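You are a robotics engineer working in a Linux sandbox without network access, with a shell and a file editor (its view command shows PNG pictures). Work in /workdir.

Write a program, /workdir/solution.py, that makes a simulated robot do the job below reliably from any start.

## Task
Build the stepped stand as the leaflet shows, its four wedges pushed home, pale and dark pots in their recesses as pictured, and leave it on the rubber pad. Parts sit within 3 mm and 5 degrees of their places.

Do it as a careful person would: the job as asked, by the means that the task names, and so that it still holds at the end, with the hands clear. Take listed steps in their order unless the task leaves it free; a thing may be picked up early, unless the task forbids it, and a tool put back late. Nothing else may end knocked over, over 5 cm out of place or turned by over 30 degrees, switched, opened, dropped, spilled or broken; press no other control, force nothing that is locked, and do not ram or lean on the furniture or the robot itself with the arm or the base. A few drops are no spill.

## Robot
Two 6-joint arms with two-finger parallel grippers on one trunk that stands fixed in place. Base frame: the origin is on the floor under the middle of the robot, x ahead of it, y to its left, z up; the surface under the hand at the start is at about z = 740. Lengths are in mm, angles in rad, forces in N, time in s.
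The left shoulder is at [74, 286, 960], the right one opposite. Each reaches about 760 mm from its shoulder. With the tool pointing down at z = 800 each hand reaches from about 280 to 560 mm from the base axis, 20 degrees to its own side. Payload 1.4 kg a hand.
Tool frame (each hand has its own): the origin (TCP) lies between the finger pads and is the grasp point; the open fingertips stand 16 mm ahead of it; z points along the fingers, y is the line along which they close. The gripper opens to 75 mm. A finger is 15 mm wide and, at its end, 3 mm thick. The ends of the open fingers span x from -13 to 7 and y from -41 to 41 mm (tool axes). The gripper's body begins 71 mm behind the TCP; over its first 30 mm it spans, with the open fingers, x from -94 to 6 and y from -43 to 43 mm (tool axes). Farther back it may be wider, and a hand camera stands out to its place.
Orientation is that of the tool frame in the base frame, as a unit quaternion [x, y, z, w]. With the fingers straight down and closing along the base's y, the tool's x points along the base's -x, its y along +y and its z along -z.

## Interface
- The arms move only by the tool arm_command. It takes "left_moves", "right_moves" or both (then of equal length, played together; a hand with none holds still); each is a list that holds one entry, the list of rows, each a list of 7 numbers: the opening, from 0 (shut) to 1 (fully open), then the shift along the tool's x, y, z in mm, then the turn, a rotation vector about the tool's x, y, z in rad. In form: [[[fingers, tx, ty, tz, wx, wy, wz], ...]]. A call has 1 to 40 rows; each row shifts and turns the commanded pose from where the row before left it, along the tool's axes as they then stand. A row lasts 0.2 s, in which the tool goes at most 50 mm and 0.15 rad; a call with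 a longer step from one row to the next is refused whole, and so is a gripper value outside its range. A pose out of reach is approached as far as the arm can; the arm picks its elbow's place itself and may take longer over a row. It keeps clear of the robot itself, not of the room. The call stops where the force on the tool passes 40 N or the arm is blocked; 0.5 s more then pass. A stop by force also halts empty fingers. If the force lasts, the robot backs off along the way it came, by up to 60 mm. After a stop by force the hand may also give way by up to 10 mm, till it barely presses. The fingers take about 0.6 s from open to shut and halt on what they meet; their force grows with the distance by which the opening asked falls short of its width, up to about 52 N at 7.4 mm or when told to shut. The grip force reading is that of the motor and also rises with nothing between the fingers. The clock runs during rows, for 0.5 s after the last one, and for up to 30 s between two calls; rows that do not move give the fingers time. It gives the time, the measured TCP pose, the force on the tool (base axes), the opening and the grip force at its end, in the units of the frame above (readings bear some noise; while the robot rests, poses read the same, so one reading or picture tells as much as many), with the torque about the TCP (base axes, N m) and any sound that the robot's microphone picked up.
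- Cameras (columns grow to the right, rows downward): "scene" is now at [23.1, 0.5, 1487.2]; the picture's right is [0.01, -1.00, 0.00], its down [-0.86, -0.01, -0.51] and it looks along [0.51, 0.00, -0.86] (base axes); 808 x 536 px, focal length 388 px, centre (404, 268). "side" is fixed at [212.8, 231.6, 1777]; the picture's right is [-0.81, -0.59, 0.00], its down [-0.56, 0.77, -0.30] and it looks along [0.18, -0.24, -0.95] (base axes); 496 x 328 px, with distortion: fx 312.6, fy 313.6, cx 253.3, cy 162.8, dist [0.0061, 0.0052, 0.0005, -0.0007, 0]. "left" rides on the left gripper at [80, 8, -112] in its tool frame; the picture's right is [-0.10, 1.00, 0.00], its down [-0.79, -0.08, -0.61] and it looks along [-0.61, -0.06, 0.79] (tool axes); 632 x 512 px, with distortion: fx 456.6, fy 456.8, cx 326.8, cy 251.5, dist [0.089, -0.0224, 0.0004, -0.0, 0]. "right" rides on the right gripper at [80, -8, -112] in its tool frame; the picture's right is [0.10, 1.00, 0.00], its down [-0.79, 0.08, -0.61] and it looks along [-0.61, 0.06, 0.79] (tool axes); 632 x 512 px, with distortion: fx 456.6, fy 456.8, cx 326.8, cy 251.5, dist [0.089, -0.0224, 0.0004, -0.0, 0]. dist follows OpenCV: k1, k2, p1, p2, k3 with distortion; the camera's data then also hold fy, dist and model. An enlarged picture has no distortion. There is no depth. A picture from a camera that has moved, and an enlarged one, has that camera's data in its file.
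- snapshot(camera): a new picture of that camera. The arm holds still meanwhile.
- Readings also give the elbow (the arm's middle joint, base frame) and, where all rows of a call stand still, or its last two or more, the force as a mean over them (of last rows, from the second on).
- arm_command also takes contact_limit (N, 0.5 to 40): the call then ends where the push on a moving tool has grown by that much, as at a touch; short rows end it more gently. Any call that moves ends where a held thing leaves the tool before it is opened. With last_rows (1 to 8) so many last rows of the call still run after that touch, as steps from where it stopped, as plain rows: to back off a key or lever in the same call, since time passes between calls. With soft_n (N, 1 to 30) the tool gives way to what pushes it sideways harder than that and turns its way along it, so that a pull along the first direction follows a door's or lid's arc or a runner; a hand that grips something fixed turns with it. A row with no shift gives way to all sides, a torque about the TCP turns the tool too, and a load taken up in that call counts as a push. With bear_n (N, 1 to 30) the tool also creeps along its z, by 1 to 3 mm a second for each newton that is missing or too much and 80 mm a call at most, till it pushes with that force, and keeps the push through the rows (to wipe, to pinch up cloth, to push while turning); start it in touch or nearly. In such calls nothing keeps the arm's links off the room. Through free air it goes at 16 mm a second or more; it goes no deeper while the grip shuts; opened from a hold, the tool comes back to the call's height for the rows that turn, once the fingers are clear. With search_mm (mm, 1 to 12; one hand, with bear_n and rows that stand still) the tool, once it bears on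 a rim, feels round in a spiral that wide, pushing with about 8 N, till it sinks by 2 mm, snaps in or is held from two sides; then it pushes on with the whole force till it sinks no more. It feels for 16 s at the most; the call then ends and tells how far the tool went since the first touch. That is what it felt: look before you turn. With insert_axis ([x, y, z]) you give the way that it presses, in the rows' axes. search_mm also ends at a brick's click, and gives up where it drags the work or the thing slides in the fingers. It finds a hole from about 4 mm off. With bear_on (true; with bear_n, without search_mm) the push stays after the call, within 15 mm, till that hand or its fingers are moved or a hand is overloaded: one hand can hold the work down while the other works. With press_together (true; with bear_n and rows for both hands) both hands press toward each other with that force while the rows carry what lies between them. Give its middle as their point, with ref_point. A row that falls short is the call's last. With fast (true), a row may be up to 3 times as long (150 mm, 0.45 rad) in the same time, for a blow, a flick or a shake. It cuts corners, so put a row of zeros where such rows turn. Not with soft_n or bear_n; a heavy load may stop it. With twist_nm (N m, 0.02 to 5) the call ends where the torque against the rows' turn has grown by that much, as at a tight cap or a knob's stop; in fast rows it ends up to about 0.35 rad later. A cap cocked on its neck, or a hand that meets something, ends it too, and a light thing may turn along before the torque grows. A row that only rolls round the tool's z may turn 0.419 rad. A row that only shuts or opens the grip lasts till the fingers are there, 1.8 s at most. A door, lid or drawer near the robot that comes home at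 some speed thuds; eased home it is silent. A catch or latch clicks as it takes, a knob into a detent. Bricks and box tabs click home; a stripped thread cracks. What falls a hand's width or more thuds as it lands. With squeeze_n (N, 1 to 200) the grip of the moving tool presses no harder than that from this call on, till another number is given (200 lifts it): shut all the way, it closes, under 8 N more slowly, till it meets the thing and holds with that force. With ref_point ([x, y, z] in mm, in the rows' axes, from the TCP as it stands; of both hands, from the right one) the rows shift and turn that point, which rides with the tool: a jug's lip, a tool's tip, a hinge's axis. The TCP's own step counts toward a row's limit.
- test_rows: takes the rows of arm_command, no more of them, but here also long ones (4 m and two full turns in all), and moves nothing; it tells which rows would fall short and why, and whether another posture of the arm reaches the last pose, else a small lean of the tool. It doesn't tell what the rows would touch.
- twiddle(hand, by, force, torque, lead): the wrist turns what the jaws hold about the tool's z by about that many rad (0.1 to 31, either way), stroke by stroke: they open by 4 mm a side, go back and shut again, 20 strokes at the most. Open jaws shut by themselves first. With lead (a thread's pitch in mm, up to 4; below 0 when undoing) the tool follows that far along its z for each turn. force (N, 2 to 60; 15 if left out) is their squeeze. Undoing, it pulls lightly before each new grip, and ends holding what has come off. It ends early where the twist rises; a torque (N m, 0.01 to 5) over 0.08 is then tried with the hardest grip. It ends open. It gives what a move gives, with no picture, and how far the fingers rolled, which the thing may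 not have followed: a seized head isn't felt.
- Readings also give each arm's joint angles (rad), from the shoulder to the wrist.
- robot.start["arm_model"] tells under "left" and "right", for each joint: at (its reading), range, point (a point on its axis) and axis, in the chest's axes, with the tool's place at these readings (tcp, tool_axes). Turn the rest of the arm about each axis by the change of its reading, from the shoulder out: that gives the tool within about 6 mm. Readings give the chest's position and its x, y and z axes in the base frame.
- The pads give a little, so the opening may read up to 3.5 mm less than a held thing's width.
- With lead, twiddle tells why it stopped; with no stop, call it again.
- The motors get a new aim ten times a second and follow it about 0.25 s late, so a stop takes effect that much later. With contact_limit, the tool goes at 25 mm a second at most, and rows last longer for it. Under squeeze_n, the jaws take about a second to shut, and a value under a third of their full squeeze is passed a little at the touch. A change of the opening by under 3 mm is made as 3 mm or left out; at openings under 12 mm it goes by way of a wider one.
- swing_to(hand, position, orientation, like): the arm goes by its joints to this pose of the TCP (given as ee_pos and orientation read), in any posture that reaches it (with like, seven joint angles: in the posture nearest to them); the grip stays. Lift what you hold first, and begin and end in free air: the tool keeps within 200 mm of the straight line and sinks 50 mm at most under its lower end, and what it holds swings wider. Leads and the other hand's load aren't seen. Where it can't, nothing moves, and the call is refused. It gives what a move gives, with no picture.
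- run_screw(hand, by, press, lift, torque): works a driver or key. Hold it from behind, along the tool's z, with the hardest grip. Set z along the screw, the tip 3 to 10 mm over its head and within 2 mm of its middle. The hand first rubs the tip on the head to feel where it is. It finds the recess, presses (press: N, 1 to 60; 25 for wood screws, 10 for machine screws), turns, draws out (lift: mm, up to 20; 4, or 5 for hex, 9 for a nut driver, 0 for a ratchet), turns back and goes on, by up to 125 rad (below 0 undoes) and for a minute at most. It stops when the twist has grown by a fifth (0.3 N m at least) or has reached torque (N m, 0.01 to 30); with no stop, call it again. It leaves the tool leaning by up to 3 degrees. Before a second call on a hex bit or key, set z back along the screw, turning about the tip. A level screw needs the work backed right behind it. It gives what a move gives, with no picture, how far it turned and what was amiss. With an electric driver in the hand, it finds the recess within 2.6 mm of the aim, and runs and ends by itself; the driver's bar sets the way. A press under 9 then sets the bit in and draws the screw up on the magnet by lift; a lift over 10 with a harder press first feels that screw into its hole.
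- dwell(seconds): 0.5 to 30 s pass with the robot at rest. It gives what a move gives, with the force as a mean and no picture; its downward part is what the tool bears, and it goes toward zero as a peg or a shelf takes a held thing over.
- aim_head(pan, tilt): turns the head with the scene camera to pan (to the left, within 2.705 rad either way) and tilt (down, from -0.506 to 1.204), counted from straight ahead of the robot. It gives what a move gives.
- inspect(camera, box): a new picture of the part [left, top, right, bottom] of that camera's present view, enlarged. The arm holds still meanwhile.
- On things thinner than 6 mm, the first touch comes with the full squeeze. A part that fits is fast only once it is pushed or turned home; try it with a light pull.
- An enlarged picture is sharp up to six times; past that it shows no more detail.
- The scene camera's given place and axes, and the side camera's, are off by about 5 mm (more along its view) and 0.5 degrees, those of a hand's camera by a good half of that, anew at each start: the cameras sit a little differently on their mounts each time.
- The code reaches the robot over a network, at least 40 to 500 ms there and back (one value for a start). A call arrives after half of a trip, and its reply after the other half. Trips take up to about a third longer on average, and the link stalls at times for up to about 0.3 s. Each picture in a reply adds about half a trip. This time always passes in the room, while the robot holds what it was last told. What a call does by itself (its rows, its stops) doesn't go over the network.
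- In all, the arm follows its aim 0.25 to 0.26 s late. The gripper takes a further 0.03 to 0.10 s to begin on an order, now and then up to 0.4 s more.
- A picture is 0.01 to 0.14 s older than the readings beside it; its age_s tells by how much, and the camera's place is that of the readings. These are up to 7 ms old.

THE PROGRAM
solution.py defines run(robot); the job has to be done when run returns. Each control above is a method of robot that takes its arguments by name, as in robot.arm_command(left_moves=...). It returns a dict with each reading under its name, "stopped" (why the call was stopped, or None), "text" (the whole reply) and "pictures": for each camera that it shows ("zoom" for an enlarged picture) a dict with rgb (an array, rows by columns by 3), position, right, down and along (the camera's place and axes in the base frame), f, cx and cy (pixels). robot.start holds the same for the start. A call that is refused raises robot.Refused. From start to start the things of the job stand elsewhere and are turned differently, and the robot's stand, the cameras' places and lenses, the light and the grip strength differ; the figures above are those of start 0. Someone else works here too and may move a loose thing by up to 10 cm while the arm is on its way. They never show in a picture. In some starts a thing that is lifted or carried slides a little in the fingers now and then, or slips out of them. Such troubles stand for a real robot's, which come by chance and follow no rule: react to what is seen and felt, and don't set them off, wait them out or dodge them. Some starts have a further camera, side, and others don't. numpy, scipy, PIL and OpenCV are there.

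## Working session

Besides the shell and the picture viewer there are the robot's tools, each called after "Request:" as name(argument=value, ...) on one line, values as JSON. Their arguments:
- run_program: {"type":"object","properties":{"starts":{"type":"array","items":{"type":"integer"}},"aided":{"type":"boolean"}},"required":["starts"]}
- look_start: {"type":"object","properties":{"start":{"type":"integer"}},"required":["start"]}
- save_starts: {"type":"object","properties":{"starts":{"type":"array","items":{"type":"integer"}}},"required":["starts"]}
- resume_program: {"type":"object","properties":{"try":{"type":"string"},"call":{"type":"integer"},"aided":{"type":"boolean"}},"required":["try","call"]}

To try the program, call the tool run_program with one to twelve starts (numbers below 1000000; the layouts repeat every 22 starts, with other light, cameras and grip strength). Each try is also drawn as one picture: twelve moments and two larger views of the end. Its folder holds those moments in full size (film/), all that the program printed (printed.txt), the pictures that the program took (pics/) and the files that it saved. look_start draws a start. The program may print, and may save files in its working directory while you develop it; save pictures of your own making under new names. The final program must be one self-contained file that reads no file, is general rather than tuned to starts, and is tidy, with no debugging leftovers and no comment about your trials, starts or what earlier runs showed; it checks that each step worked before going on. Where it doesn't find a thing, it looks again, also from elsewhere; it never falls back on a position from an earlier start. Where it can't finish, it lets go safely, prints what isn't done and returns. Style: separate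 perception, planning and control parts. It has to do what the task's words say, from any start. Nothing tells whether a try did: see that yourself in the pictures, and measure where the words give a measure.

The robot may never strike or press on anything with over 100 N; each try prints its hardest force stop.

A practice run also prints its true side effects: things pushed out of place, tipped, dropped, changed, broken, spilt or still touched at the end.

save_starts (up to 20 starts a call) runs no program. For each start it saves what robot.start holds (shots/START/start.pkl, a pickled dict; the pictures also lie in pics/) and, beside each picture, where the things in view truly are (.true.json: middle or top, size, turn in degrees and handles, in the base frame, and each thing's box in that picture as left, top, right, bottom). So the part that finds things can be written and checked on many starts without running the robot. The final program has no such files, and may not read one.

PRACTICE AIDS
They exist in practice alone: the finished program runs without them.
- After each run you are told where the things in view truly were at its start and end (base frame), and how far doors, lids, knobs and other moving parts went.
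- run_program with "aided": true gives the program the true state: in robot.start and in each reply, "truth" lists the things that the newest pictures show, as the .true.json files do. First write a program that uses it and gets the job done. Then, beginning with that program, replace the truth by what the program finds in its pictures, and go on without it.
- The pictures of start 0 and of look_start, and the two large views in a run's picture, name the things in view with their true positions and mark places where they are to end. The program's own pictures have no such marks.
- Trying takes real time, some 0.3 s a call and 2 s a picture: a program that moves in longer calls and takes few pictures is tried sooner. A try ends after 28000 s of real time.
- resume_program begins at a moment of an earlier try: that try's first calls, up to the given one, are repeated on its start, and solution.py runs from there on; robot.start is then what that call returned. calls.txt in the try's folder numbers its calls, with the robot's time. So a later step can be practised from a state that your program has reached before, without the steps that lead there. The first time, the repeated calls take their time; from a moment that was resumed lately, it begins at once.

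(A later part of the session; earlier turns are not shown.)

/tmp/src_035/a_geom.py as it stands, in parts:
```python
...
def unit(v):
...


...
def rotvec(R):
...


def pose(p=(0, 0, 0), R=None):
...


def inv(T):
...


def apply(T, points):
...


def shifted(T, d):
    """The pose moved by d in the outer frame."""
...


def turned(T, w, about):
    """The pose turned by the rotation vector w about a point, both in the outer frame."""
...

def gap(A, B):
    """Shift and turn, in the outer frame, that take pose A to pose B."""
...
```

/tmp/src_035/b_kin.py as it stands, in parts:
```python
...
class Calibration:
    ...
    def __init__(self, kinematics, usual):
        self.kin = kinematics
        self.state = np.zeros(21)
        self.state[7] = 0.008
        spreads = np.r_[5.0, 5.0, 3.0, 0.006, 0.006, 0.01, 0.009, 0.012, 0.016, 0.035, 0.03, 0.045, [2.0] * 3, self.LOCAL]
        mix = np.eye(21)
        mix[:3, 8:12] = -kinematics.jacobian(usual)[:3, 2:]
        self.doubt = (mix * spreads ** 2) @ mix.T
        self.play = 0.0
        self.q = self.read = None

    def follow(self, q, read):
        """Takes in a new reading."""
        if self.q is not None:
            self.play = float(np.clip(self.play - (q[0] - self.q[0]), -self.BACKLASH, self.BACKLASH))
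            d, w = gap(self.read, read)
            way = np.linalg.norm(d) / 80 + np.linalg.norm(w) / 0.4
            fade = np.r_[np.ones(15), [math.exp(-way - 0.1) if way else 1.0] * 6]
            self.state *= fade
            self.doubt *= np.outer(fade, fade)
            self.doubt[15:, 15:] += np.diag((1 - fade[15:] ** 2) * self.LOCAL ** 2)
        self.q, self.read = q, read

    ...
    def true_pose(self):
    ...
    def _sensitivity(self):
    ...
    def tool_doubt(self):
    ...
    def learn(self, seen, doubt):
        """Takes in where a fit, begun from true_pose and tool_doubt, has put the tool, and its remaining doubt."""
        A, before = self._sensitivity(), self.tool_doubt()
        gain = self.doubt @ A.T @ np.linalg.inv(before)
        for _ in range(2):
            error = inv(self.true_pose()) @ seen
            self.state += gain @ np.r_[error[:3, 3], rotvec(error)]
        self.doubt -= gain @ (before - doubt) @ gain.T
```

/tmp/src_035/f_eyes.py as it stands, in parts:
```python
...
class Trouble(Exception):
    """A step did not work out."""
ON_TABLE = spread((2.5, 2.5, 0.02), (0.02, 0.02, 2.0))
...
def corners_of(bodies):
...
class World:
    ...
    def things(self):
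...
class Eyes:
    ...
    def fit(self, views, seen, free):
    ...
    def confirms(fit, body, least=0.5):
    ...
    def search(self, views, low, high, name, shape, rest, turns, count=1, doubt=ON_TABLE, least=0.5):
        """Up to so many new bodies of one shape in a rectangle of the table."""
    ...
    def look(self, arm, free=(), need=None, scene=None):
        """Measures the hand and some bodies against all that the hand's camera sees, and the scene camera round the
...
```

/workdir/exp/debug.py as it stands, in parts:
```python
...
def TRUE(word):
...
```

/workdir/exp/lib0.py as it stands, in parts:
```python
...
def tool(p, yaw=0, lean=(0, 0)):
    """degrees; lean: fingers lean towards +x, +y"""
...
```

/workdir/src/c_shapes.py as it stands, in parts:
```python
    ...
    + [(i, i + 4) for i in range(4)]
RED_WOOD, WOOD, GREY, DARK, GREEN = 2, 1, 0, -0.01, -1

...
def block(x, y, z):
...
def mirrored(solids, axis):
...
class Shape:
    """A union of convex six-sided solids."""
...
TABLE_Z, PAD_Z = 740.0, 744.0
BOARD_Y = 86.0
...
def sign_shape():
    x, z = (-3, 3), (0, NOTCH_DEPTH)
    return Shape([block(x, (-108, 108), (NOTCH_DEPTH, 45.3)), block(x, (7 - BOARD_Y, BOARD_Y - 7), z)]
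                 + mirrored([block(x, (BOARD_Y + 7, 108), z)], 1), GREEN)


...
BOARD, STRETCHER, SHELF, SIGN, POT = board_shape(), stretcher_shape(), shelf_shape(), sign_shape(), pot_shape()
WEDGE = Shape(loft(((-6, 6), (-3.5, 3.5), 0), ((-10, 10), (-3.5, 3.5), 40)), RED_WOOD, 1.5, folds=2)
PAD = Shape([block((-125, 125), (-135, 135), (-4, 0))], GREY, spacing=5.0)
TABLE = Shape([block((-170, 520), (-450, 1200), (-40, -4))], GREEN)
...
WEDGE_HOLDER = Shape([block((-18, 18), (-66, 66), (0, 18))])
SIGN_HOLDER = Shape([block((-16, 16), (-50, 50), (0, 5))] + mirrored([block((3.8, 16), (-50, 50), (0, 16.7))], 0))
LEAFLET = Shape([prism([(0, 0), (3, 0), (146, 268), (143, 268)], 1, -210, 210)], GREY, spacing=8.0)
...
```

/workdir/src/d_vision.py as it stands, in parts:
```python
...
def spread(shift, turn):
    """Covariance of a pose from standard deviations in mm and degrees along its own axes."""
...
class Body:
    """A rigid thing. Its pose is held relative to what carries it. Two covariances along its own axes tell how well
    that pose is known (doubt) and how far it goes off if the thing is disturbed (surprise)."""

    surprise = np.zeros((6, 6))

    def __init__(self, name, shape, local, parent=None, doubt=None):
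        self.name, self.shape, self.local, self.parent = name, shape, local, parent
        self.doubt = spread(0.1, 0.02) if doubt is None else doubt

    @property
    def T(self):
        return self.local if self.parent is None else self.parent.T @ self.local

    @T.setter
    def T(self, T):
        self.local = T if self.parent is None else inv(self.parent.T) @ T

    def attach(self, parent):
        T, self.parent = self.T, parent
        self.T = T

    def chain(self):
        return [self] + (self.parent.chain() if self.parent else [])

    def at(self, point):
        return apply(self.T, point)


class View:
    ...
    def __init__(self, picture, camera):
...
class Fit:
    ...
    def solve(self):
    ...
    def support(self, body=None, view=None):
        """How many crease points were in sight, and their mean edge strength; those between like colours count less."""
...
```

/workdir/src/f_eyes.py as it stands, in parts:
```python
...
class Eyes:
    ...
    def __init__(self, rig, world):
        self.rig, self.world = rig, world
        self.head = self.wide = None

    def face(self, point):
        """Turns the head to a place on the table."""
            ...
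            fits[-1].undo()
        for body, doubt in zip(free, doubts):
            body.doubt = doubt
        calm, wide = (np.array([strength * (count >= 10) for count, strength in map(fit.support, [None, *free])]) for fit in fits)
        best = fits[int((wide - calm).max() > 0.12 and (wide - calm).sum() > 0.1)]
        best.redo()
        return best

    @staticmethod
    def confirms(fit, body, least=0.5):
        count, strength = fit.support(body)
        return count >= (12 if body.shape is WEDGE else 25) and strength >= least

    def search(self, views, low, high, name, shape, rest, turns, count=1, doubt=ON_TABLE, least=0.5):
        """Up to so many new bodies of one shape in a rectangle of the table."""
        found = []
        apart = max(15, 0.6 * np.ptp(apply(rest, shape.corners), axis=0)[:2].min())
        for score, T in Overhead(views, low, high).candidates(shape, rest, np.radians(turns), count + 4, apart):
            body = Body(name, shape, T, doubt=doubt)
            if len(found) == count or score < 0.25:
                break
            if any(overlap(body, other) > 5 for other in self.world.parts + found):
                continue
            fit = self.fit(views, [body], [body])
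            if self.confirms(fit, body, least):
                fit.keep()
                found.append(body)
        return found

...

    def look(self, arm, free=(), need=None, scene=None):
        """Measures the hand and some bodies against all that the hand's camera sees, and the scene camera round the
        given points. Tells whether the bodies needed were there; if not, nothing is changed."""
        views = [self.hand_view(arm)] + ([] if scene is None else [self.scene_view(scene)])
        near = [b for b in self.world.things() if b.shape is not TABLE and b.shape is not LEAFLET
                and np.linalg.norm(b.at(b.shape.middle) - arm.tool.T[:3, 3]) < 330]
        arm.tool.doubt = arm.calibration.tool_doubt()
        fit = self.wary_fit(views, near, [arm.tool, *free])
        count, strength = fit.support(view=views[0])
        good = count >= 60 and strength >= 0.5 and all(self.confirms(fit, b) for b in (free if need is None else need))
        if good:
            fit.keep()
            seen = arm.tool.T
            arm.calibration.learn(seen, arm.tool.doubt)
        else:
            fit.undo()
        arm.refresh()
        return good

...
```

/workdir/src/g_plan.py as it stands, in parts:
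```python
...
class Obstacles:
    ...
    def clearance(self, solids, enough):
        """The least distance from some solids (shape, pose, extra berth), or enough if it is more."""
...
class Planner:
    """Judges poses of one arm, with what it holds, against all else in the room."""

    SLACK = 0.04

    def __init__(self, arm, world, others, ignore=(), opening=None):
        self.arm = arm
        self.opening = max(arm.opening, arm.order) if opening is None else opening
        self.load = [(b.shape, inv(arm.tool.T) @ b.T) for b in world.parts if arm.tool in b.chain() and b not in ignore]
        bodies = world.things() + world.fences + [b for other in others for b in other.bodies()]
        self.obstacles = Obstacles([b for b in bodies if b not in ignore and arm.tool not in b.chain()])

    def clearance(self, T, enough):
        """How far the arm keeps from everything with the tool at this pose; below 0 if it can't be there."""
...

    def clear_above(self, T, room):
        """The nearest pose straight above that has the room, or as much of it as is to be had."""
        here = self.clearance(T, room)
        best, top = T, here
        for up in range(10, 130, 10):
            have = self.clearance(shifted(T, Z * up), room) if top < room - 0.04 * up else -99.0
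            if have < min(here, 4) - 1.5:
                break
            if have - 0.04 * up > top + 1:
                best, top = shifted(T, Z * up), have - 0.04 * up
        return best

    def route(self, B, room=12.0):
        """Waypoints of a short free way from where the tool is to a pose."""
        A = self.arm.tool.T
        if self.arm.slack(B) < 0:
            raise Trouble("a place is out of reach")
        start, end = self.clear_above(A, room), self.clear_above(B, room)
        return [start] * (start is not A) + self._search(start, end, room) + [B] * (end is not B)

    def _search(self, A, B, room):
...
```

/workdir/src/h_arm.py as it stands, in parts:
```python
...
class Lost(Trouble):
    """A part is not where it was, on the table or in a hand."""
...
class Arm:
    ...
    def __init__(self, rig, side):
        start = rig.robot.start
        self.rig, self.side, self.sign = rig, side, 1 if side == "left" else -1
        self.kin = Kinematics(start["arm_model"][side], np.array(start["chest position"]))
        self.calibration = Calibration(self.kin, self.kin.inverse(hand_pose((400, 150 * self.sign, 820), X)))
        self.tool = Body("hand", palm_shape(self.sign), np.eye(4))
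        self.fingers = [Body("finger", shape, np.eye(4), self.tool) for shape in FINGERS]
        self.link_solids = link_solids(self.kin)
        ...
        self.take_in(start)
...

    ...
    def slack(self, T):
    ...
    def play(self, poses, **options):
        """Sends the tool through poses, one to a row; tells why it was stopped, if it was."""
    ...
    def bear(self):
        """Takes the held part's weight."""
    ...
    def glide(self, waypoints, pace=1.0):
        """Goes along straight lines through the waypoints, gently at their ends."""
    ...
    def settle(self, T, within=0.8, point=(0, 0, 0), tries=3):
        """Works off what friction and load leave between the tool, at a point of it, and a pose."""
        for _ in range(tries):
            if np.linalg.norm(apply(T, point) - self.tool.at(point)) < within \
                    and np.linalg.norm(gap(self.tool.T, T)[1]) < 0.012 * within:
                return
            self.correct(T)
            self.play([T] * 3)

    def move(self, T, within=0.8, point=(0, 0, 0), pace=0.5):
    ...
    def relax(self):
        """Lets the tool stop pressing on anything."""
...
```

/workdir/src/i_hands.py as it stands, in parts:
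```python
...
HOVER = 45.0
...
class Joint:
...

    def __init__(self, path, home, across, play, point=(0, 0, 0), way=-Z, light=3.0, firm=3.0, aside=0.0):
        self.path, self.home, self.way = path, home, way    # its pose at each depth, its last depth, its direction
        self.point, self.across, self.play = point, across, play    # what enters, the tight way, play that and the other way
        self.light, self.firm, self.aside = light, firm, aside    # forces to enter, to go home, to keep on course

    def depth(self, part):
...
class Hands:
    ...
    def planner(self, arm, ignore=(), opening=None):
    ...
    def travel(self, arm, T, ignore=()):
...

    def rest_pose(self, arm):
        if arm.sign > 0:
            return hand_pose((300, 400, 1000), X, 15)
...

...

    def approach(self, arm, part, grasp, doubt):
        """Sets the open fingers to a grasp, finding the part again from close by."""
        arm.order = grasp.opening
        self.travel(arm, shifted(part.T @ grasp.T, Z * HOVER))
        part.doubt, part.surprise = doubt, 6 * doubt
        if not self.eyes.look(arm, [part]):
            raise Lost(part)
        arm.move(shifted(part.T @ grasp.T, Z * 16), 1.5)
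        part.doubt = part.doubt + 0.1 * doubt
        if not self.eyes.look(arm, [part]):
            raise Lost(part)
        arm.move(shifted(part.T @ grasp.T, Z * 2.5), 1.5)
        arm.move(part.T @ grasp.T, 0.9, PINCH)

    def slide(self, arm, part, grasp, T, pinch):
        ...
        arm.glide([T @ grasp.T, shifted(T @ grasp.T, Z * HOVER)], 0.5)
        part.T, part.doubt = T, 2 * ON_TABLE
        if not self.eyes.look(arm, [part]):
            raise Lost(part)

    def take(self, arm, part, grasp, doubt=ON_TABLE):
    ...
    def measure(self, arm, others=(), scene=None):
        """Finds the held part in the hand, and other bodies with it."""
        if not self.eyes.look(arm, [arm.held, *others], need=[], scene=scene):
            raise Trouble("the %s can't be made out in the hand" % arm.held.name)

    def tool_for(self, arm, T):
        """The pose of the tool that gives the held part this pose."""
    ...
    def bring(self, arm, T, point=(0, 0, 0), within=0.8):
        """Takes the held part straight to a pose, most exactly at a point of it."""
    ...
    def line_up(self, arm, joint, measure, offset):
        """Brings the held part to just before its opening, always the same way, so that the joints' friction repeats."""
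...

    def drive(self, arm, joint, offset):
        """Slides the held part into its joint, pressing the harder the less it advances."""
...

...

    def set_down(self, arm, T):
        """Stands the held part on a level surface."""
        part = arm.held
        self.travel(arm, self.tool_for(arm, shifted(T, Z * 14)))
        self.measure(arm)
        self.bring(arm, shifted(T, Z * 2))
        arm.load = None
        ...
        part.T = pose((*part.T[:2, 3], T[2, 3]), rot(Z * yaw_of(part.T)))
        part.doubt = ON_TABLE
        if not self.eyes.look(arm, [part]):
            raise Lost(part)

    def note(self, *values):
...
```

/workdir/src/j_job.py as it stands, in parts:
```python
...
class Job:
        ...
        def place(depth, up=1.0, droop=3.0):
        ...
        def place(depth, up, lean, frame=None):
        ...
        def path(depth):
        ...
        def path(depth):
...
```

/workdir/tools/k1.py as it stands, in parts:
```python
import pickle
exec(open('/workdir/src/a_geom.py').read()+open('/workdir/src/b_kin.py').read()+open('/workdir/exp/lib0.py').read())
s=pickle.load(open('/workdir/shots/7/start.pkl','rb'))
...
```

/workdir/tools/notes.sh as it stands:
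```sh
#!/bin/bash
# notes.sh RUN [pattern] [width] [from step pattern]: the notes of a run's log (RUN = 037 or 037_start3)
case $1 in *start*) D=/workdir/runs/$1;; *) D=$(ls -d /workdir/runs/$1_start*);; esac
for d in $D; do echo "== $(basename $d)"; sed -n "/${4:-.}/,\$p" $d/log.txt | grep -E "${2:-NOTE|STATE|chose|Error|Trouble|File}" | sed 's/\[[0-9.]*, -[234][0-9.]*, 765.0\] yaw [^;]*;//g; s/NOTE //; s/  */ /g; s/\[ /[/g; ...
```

```bash
cd /workdir && for s in 0 13 4 1; do echo == $s; python3 - <<E
import re,numpy as np
prev=''; out=[]
for l in open('runs/037_start$s/log.txt'):
    if '] >' in l: prev=l.split('>')[1].strip()
    m=re.search(r'^\[(\d+).* ([lr]) (\d+) at .*miss \[(.*?)\] F \[(.*?)\]',l)
    if m:
        d=np.array(m[4].split(),float); F=np.array(m[5].split(),float)
        if np.linalg.norm(d)>6 and int(m[3])<40 and int(m[3]) not in (5,6): out.append('%s:%s/%s d%.0f F%.0f'%(m[1],prev[:6],m[3],np.linalg.norm(d),np.linalg.norm(F)))
print('; '.join(out)[:900])
E
done; grep -A14 "STATE wedge" runs/037_start3/log.txt | head -0; grep -nE "^\[(23[3-9]|24[0-2]) " runs/037_start3/log.txt | sed 's/  */ /g' | cut -c1-170 | head -24
```

```text
== 0
105:route/10 d6 F2; 169:route/4 d7 F1; 173:route/7 d9 F6; 229:tenon_/36 d12 F3
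== 13
343:route/7 d7 F8
== 4

== 1
107:route/3 d8 F2
504:[233 348s] r 3 at [ 454.9 -367.2 790.5] miss [-0.2 0.4 0.2] F [-1.1 0.9 0. ] o 18.70
505:[234 349s] r 1 at [ 455.2 -366.9 790.7] miss [-0.4 0.1 -0. ] F [0. 0.7 0.4] o 5.70
506:[235 351s] r 6 at [ 453.9 -366.8 813.8] miss [ 1.2 -0.1 1.9] F [ 0.2 -0.7 -1.6] o 5.70
507:[236 351s] fit 133 0.2s 557/0.75 | hand 92/0.87 d[0.8 0.5 0.5] [ 0. -0. -0.1]; wedge 92/0.87 d[1.8 0.5 0.5] [ 0.5 -0.3 0.7]
508:[236 351s] fit 134 0.2s 555/0.75 | hand 90/0.88 d[0.8 0.5 0.5] [ 0. -0. -0.1]; wedge 90/0.88 d[2.8 0.5 0.1] [0.5 0.1 0.8]
509:[236 351s] took calm 133
510:[236 351s] > route 
511:[236 351s] route [[454.0, -366.0, 823.0], [234.0, -235.0, 900.0], [234.0, -235.0, 875.0], [234.0, -235.0, 835.0]] 0.3s
512:[237 359s] r 33 at [ 234.9 -227.6 853.9] miss [ -1.1 -7.4 -18.4] F [-1.7 -6. 17.6] o 5.70
513:[238 360s] r 3 at [ 234. -227.5 851.7] miss [ -0.3 -7.5 -16.3] F [-3. -7.4 26.4] o 5.70
514:[239 362s] r 3 at [ 231.5 -226.7 850.2] miss [ 2.2 -8.3 -14.7] F [-3.6 -9.6 32. ] o 5.70
515:[240 363s] r 3 at [ 230. -222.8 855.7] miss [ 3.7 -12.2 -20.2] F [-0.1 -0.3 0.6] o 5.70 stops so far: 1, the hardest at 46 N stopped in row 2 (right hand): the force 
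516:[242 363s] fit 135 0.5s 385/0.69 731/0.85 | hand 143/0.66 d[ 0. -1.4 -1. ] [ 0.3 0.1 -0. ]; wedge 143/0.66 d[ 0. -0. 0.2] [0.1 0.1 0.1]; stand 774/0.83 d[0.3 0.8 0. ]
517:[242 363s] fit 136 0.5s 422/0.80 727/0.87 | hand 137/0.69 d[ 0.3 -1.4 -1. ] [ 0.2 -0. 0. ]; wedge 137/0.69 d[0.2 0. 0.2] [ 0.2 -0. 0.2]; stand 812/0.88 d[0. 1.2 0. ] 
518:[242 363s] took WIDE 136
```

```bash
cd /workdir && N=60 tools/notes.sh 037_start13 "NOTE (drive|seated|wedge|line)|STATE" 120 "step 9" | head -62
```

```text
== 037_start13
[241 455s] STATE wedge -1 0 step 9
[260 495s] line [-0.7 -0.8 0. ] -1.40
[263 500s] line [0.5 0.5 0. ] -1.18
[266 505s] line [0.4 0.6 0. ] -1.62
[267 509s] drive 0.00 0.25 [0.2 0.5 -0. ] [-0.6 -0.3 3.7]
[268 511s] drive 3.00 0.88 [0.6 -1.2 -0. ] [-0.7 0.4 8.2]
[269 513s] drive 6.00 3.77 [0.2 -2.2 -0. ] [-0.8 -0.2 8.3]
[270 515s] drive 6.00 6.28 [0.1 -1.5 -0. ] [0. 0.3 8.3]
[271 517s] drive 6.00 8.85 [-0.2 -0.8 -0. ] [-0.7 1.5 9. ]
[272 519s] drive 6.00 11.58 [-0.1 -1.5 -0. ] [-0.7 1.4 8.5]
[273 521s] drive 6.00 14.26 [-0. -1.7 -0. ] [-1.7 0.8 8.4]
[274 523s] drive 6.00 17.10 [-0.4 -2. -0. ] [-0.6 0.3 8.8]
[275 525s] drive 6.00 18.32 [0.1 -2. -0. ] [-0.6 0.3 8.1]
[276 527s] drive 9.00 19.73 [-0.2 -2.7 -0. ] [0. 0.3 9.4]
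[277 529s] drive 13 20.41 [-0.2 -3.2 -0. ] [0. -0.1 11.9]
[280 531s] driven 17.99 [292, -220, 779] yaw 90.0 tilt 5 z [758, 800]; 
[280 531s] seated [-0.3 -97.1 -12. ] [4.7 -4.8 90.6]
[284 538s] wedge depth True 18.08 [-0. -97.6 -12.1] [4.4 -4.2 90.1] [292, -220, 779] yaw 90.0 tilt 5 z [758, 800]; 
[285 544s] STATE wedge 1 0 step 10
[330 639s] line [-0.4 0. 0. ] -0.85
[331 644s] drive 0.00 0.29 [-1.6 -1.6 -0. ] [-1.4 2.5 3.6]
[332 646s] drive 3.00 1.49 [-1.2 1.2 -0. ] [-0.7 2.4 6.5]
[333 647s] drive 6.00 2.88 [-1.8 1.5 -0. ] [-1.2 0.8 10.1]
[334 649s] drive 9 5.61 [-3.2 1.9 -0. ] [-0.4 0.7 11.8]
[335 652s] drive 9 8.57 [-3.2 1.2 -0. ] [-0.6 -0.2 12.4]
[336 653s] drive 9 11.10 [-4.4 0.5 -0. ] [0.3 1.8 13.2]
[337 655s] drive 9 13.33 [-4.2 1.1 -0. ] [-0.8 2.2 13. ]
[338 657s] drive 9 14.40 [-4.6 0.6 -0. ] [-0.8 3. 13.5]
[339 659s] drive 13.50 16.67 [-6.5 2.1 -0. ] [-1.3 3.5 20. ]
[340 661s] drive 13.50 16.59 [-6.7 1.6 -0. ] [-1.1 3.2 20.8]
[341 664s] drive 20.25 22.77 [-12.7 6.3 -0. ] [-2.8 3.1 24.5]
[342 666s] drive 20.25 22.76 [-12.6 6.3 -0. ] [-2. 2.5 24.6]
[345 668s] driven 12.56 [292, -223, 780] yaw 90.0 tilt 5 z [760, 801]; [289, -21, 786] yaw -89.0 tilt 7 z [765, 807]; 
[345 668s] seated [-0.2 97.1 -6.6] [-8.4 -6.8 -90.6]
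[349 675s] wedge depth True 11.85 [-0.3 95.5 -5.8] [-6.3 -6.1 -90.8] [292, -222, 780] yaw 90.0 tilt 5 z [759, 801]; [288
[350 681s] STATE wedge -1 1 step 11
[389 760s] line [1.4 -2. 0. ] -1.09
[392 765s] line [1. -0.8 0. ] -1.25
[395 770s] line [0.9 1.4 0. ] -2.16
[398 775s] line [-0.1 0.2 0. ] -1.09
[399 779s] drive 0.00 0.47 [0. 0.2 -0. ] [-1.1 0. 2.7]
[400 781s] drive 3.00 3.45 [-0.3 -2.5 -0. ] [-2.9 0.5 4.9]
[401 783s] drive 3.00 6.11 [-0.5 -2.5 -0. ] [0.7 -0.7 4.1]
[402 785s] drive 3.00 8.38 [-0.5 -2.1 -0. ] [0.1 0.9 5.1]
[403 787s] drive 3.00 11.04 [-0.3 -2.7 -0. ] [-0.2 0.1 5.2]
[404 789s] drive 3.00 14.91 [-0.6 -3. -0. ] [-0.7 0.2 4.6]
[405 791s] drive 3.00 18.07 [-1.2 -3. -0. ] [0. -0.6 4.1]
[406 793s] drive 3.00 18.35 [-0.9 -3.1 -0. ] [0.2 0.8 5.3]
[407 795s] drive 6.00 20.86 [-0.7 -4.3 -0. ] [-0.5 1.1 6.2]
[408 797s] drive 6.00 20.50 [-0.9 -4. -0. ] [-0.2 0.4 5.6]
[409 799s] drive 9.00 21.82 [-0.9 -5.4 -0. ] [0.6 0.9 8.1]
[410 801s] drive 13 22.82 [-1.8 -5.8 -0. ] [0.5 0.4 9.2]
[413 803s] driven 19.68 [293, -223, 779] yaw 90.0 tilt 5 z [758, 800]; [287, -21, 786] yaw -89.0 tilt 6 z [765, 807]; [4
[413 803s] seated [-0.3 -98.5 -13.7] [4.5 -4. 89.9]
[417 810s] wedge depth False 19.87 [-0.3 -99. -13.9] [4.5 -3.9 89.9] [293, -223, 779] yaw 90.0 tilt 5 z [758, 800]; [287
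[418 817s] STATE wedge 1 1 step 12
[470 924s] line [-1.7 -0.1 0. ] -1.32
[473 928s] line [-0.9 -0.8 0. ] -1.31
[476 933s] line [-0.3 0.3 0. ] -1.37
```

```bash
cd /workdir && for s in 0 1 2 3 4 7 8 9 10 13; do sed -n '1,/STATE warm_up/p' runs/037_start$s/log.txt | grep -oE "\| (pad|board|shelf|stretcher|pot|leaflet|rack) [0-9]+/[0-9.]+" | awk '{split($3,a,"/"); printf "%s%s ", substr($2,1,2), substr(a[2],2)}'; sed -n '/STATE find_wedges/,/STATE wedge/p' runs/037_start$s/log.txt | grep -oE "\| (wedge holder|wedge|pot) [0-9]+/[0-9.]+" | awk '{split($NF,a,"/"); printf "%s%s ", substr($2,1,1), substr(a[2],2)}'; echo; done
```

```text
pa.94 bo.54 bo.58 sh.84 sh.83 sh.92 st.88 st.83 po.91 po.90 po.87 po.90 po.88 po.89 le.83 ra.78 p.92 p.93 p.91 p.92 p.91 p.89 w.88 w.82 w.82 
pa.95 bo.62 bo.60 sh.89 sh.82 sh.85 st.87 st.88 po.89 po.89 po.85 po.91 po.87 le.82 ra.79 p.90 p.90 p.92 p.91 p.89 p.91 w.88 w.86 w.86 
pa.91 bo.61 bo.60 sh.82 sh.83 sh.84 st.87 st.88 po.88 po.89 po.87 po.83 po.91 po.90 le.82 
pa.93 bo.58 bo.56 sh.95 sh.95 sh.83 st.92 st.93 po.91 po.92 po.93 po.95 po.92 po.90 le.83 ra.80 p.89 p.93 p.91 p.97 p.93 p.94 w.86 w.82 w.82 
pa.89 bo.64 bo.62 sh.85 sh.88 sh.85 st.88 st.78 po.91 po.90 po.87 po.93 po.89 po.89 le.82 ra.78 p.93 p.92 p.90 p.94 p.91 p.93 w.87 w.72 w.72 
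pa.96 bo.71 bo.58 sh.88 sh.88 sh.90 st.89 st.87 po.88 po.90 po.89 po.91 po.85 le.84 
pa.89 bo.60 bo.62 sh.83 sh.86 sh.81 st.86 st.87 po.91 po.86 po.84 po.89 po.86 po.85 le.81 
pa.93 bo.55 bo.56 sh.91 sh.90 sh.93 st.90 st.89 po.89 po.90 po.87 po.89 po.87 po.91 le.82 
pa.82 bo.64 bo.61 sh.84 sh.90 sh.92 st.87 st.88 po.91 po.85 po.91 po.89 po.91 po.89 le.85 
pa.91 bo.61 bo.54 sh.88 sh.93 sh.91 st.90 st.86 po.90 po.89 po.82 po.88 po.90 po.91 le.80 ra.80 p.89 p.89 p.90 p.91 p.91 p.91 w.84 w.79 w.79 
```

```bash
cd /workdir && cp -r src old/src_037 && python3 - <<'E'
import re
def sub(f,a,b,n=1):
    s=open(f).read(); assert s.count(a)>=1,(f,a); open(f,'w').write(s.replace(a,b) if n==0 else s.replace(a,b,n))
f='src/c_shapes.py'
sub(f,"RED_WOOD, WOOD, GREY, DARK, GREEN = 2, 1, 0, -0.01, -1","RED_WOOD, WOOD, GREY, DARK, GREEN, DEEP_GREEN = 2, 1, 0, -0.01, -1, -2")
sub(f,"(BOARD_Y + 7, 108), z)], 1), GREEN)","(BOARD_Y + 7, 108), z)], 1), DEEP_GREEN)")
sub(f,"""SIGN_HOLDER = Shape([block((-16, 16), (-50, 50), (0, 5))] + mirrored([block((3.8, 16), (-50, 50), (0, 16.7))], 0))""",
"""SIGN_RIB = Shape([block((-16, -3.8), (-50, 50), (0, 16.7))])
SIGN_HOLDER = Shape([block((-16, 16), (-50, 50), (0, 5))] + mirrored(SIGN_RIB.solids, 0))""")

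f='src/b_kin.py'
sub(f,'''        A, before = self._sensitivity(), self.tool_doubt()
        gain = self.doubt @ A.T @ np.linalg.inv(before)
        for _ in range(2):
            error = inv(self.true_pose()) @ seen
            self.state += gain @ np.r_[error[:3, 3], rotvec(error)]
''','''        def error():
            T = inv(self.true_pose()) @ seen
            return np.r_[T[:3, 3], rotvec(T)]

        self.doubt *= np.clip(error() @ np.linalg.solve(self.tool_doubt(), error()) / 12, 1, 3)
        A, before = self._sensitivity(), self.tool_doubt()
        gain = self.doubt @ A.T @ np.linalg.inv(before)
        for _ in range(2):
            self.state += gain @ error()
''')
sub(f,'''            self.doubt[15:, 15:] += np.diag((1 - fade[15:] ** 2) * self.LOCAL ** 2)
''','''            self.doubt += np.diag((1 - fade ** 2) * np.r_[np.zeros(15), self.LOCAL ** 2]) + min(way, 1) * self.drift
''')
sub(f,'''        self.play = 0.0
''','''        self.drift = self.doubt / 4000
        self.play = 0.0
''')

f='src/d_vision.py'
sub(f,'''    surprise = np.zeros((6, 6))

''','')
sub(f,'''        self.doubt = spread(0.1, 0.02) if doubt is None else doubt
''','''        self.doubt = spread(0.1, 0.02) if doubt is None else doubt
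        self.surprise = np.zeros((6, 6))
''')

f='src/h_arm.py'
sub(f,'''        self.fingers = [Body(''','''        self.tool.surprise = spread(3.5, 0.6)
        self.fingers = [Body(''')
sub(f,'''        """Works off what friction and load leave between the tool, at a point of it, and a pose."""
        for _ in range(tries):
            if np.linalg.norm(apply(T, point) - self.tool.at(point)) < within \\
                    and np.linalg.norm(gap(self.tool.T, T)[1]) < 0.012 * within:
                return
''','''        """Works off what friction and load leave between the tool, at a point of it, and a pose; never by force."""
        for _ in range(tries):
            miss = apply(T, point) - self.tool.at(point)
            if np.linalg.norm(miss) < within and np.linalg.norm(gap(self.tool.T, T)[1]) < 0.012 * within:
                return
            if np.linalg.norm(miss) > 6 and self.force @ unit(miss) < -10:
                self.relax()
                raise Trouble("the %s arm has met something" % self.side)
''')

f='src/g_plan.py'
sub(f,'''    def clear_above(self, T, room):
''','''    def clear_above(self, T, room=ROOM):
''')
sub(f,'''    SLACK = 0.04
''','''    SLACK, ROOM = 0.04, 12.0
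''')
sub(f,'''    def route(self, B, room=12.0):
        """Waypoints of a short free way from where the tool is to a pose."""
        A = self.arm.tool.T
        if self.arm.slack(B) < 0:
            raise Trouble("a place is out of reach")
        start, end = self.clear_above(A, room), self.clear_above(B, room)
        return [start] * (start is not A) + self._search(start, end, room) + [B] * (end is not B)
''','''    def _over_the_parts(self, T):
        """The same pose or one above it at which hand and load would pass over any part that was left on the table."""
        lowest = min(apply(T @ local, shape.corners)[:, 2].min() for shape, local in [(POINT, pose(16 * Z)), *self.load])
        higher = shifted(T, Z * (TABLE_Z + 68 - lowest))
        return higher if lowest < TABLE_Z + 60 and self.clearance(higher, self.ROOM) >= self.clearance(T, self.ROOM) else T

    def route(self, B):
        """Waypoints of a short free way from where the tool is to a pose."""
        A = self.arm.tool.T
        if self.arm.slack(B) < 0:
            raise Trouble("a place is out of reach")
        start, end = self.clear_above(A), self.clear_above(B)
        if np.linalg.norm((B - A)[:2, 3]) > 60:
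            start, end = self._over_the_parts(start), self._over_the_parts(end)
        return [start] * (start is not A) + self._search(start, end, self.ROOM) + [B] * (end is not B)
''')
sub(f,'''        lowest = min(apply(T @ local, shape.corners)[:, 2].min() for shape, local in [(POINT, pose(16 * Z)), *self.load])
''','''        lowest = apply(T, np.vstack([16 * Z, *(apply(local, shape.corners) for shape, local in self.load)]))[:, 2].min()
''')

f='src/i_hands.py'
sub(f,'''    def rest_pose(self, arm):
''','''    def carry(self, arm, place, measure):
        """Takes the held part to the pose that place() gives, and measures it before it sinks in among other things."""
        self.travel(arm, self.planner(arm).clear_above(self.tool_for(arm, place())))
        measure()
        if np.linalg.norm(gap(arm.held.T, place())[0]) > 8:
            arm.move(self.tool_for(arm, place()), 4.0)
            measure()

    def withdraw(self, arm):
        """Stops pressing and rises clear."""
        arm.relax()
        if arm.held:
            arm.bear()
        arm.glide([self.planner(arm).clear_above(arm.tool.T)], 0.4)

    def rest_pose(self, arm):
''')
sub(f,'''        self.travel(arm, shifted(part.T @ grasp.T, Z * HOVER))
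        part.doubt, part.surprise = doubt, 6 * doubt
        if not self.eyes.look(arm, [part]):
            raise Lost(part)
        arm.move(shifted(part.T @ grasp.T, Z * 16), 1.5)
        part.doubt = part.doubt + 0.1 * doubt
        if not self.eyes.look(arm, [part]):
            raise Lost(part)
''','''        self.travel(arm, self.planner(arm).clear_above(shifted(part.T @ grasp.T, Z * HOVER)))
        part.doubt, part.surprise = doubt, 6 * doubt
        self.sight(arm, part)
        arm.move(shifted(part.T @ grasp.T, Z * 16), 1.5)
        part.doubt = part.doubt + 0.1 * doubt
        self.sight(arm, part)
''')
sub(f,'''    def approach(self, arm, part, grasp, doubt):
''','''    def sight(self, arm, part):
        """Measures a part with the hand's camera, and makes sure that those about it have not been moved."""
        if not self.eyes.look(arm, [part]):
            raise Lost(part)
        for other in self.eyes.absent:
            raise Lost(other)

    def approach(self, arm, part, grasp, doubt):
''')
sub(f,'''        part.T, part.doubt = T, 2 * ON_TABLE
        if not self.eyes.look(arm, [part]):
            raise Lost(part)
''','''        part.T, part.doubt = T, 2 * ON_TABLE
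        self.sight(arm, part)
''')
sub(f,'''        part.doubt = ON_TABLE
        if not self.eyes.look(arm, [part]):
            raise Lost(part)
''','''        part.doubt = ON_TABLE
        self.sight(arm, part)
''')
sub(f,'''        if not self.eyes.look(arm, [arm.held, *others], need=[], scene=scene):
            raise Trouble("the %s can't be made out in the hand" % arm.held.name)
''','''        part, usual = arm.held, arm.held.surprise
        for part.surprise in (usual, 6 * usual):
            seen = self.eyes.look(arm, [part, *others], need=[], scene=scene, expect=[part])
            if seen:
                break
            scene = corners_of([part]) if scene is None else scene
        part.surprise = usual
        if not seen:
            raise Trouble("the %s can't be made out in the hand" % part.name)
''')
sub(f,'''        self.travel(arm, self.tool_for(arm, shifted(T, Z * 14)))
        self.measure(arm)
''','''        self.carry(arm, lambda: shifted(T, Z * 14), lambda: self.measure(arm))
''')
a=open(f).read()
i,j=a.index("    def drive(self"),a.index("    def set_down(self")
a=a[:i]+'''    def drive(self, arm, joint, offset, vigour=1.0):
        """Slides the held part into its joint, pressing the harder the less it advances and keeping it from tilting."""
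        part, force, twist = arm.held, 0.0, np.zeros(3)
        for _ in range(30):
            before = joint.depth(part)
            aside = joint.aside * (force > 0) * (1.5 * vigour ** 2 + 0.15 * force)
            arm.effort = force * joint.way + aside, apply(part.local, joint.point)
            steps = (1, 2, 3, 4, 4) if force else (1.2, 2.4, 3.6, 4.8, 6, 6)
            poses = [shifted(joint.path(min(before + step, joint.home + 1)), offset) for step in steps]
            arm.play([self.tool_for(arm, turned(T, twist, apply(T, joint.point))) for T in poses])
            depth = joint.depth(part)
            tilt = gap(part.T, joint.path(depth))[1]
            twist = np.clip(0.8 * twist + 0.6 * tilt, -0.1, 0.1) * (force > 0)
            self.note("drive", force, depth, joint.miss(part), np.degrees(tilt), arm.force)
            if depth < before + 2:
                most = vigour * (joint.light if depth < 0.3 * joint.home else joint.firm)
                if force >= most:
                    break
                force = min(most, force + max(3, force / 2))
        arm.effort = None
        arm.play([self.tool_for(arm, joint.path(joint.depth(part) - 0.2 * force))] * 4)

    def insert(self, arm, joint, measure):
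        """Lines the held part up by sight and pushes it home; where it lands on the rim, tries again a little aside."""
        part = arm.held
        self.bring(arm, joint.path(-5), joint.point, 2.0)
        for side, vigour in ((0, 1), (0, 1), (1, 1), (-1, 1), (0, 1.5), (2, 1), (-2, 1), (0, 2.2)):
            offset = 1.2 * side * joint.play[0] * joint.across
            self.line_up(arm, joint, measure, offset)
            self.drive(arm, joint, offset, vigour)
            measure()
            self.note("driven", joint.depth(part), TRUE(part.name))
            if joint.depth(part) > joint.entered:
                break
            self.bring(arm, joint.path(-6), joint.point, 2.5)
        else:
            raise Trouble("the %s does not go into its place" % part.name)
        for vigour in (1.3, 1.6, 1.9):
            if joint.depth(part) > joint.home - joint.enough:
                return
            self.drive(arm, joint, 0, vigour)
            measure()
            self.note("driven again", joint.depth(part), TRUE(part.name))

'''+a[j:]
open(f,'w').write(a)
sub(f,'''    def __init__(self, path, home, across, play, point=(0, 0, 0), way=-Z, light=3.0, firm=3.0, aside=0.0):
''','''    def __init__(self, path, home, across, play, point=(0, 0, 0), way=-Z, light=3.0, firm=3.0, aside=0.0, enough=2.0):
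''')
sub(f,'''# forces to enter, to go home, to keep on course
''','''# forces to enter and to go home, the side to keep to
        self.entered, self.enough = min(0.5 * home, 6.0), enough    # the depth that is past the rim, what may lack at home
''')

f='src/f_eyes.py'
sub(f,'''        self.head = self.wide = None
''','''        self.head = self.wide = None
        self.absent = []
''')
sub(f,'''    def look(self, arm, free=(), need=None, scene=None):
        """Measures the hand and some bodies against all that the hand's camera sees, and the scene camera round the
        given points. Tells whether the bodies needed were there; if not, nothing is changed."""
''','''    def look(self, arm, free=(), need=None, scene=None, expect=()):
        """Measures the hand and some bodies against all that the hand's camera sees, and the scene camera round the
        given points. Tells whether the bodies needed were seen and the expected ones not missed; if not, nothing is
        changed."""
''')
sub(f,'''        good = count >= 60 and strength >= 0.5 and all(self.confirms(fit, b) for b in (free if need is None else need))
''','''        good = count >= 60 and strength >= 0.5 and all(self.confirms(fit, b) for b in (free if need is None else need)) \\
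            and not any(self.refutes(fit, b) for b in expect)
        self.absent = [b for b in near if b.shape in LOOSE and not b.parent and self.refutes(fit, b, 0.2)]
''')
sub(f,'''    def search(self, views, low, high, name, shape, rest, turns, count=1, doubt=ON_TABLE, least=0.5):
''','''    @staticmethod
    def refutes(fit, body, most=0.45):
        count, strength = fit.support(body)
        return count >= 40 and strength < most

    def search(self, views, low, high, name, shape, rest, turns, count=1, doubt=ON_TABLE, least=0.65):
''')
sub(f,'''        found = []
        apart =''','''        found = []
        if count <= 0:
            return found
        apart =''')
sub('src/c_shapes.py',"PAD = Shape(","LOOSE = STRETCHER, SHELF, POT\nPAD = Shape(")
E
grep -n "absent" src/*.py
```

```text
src/f_eyes.py:50:        self.absent = []
src/f_eyes.py:159:        self.absent = [b for b in near if b.shape in LOOSE and not b.parent and self.refutes(fit, b, 0.2)]
src/i_hands.py:98:        for other in self.eyes.absent:
```

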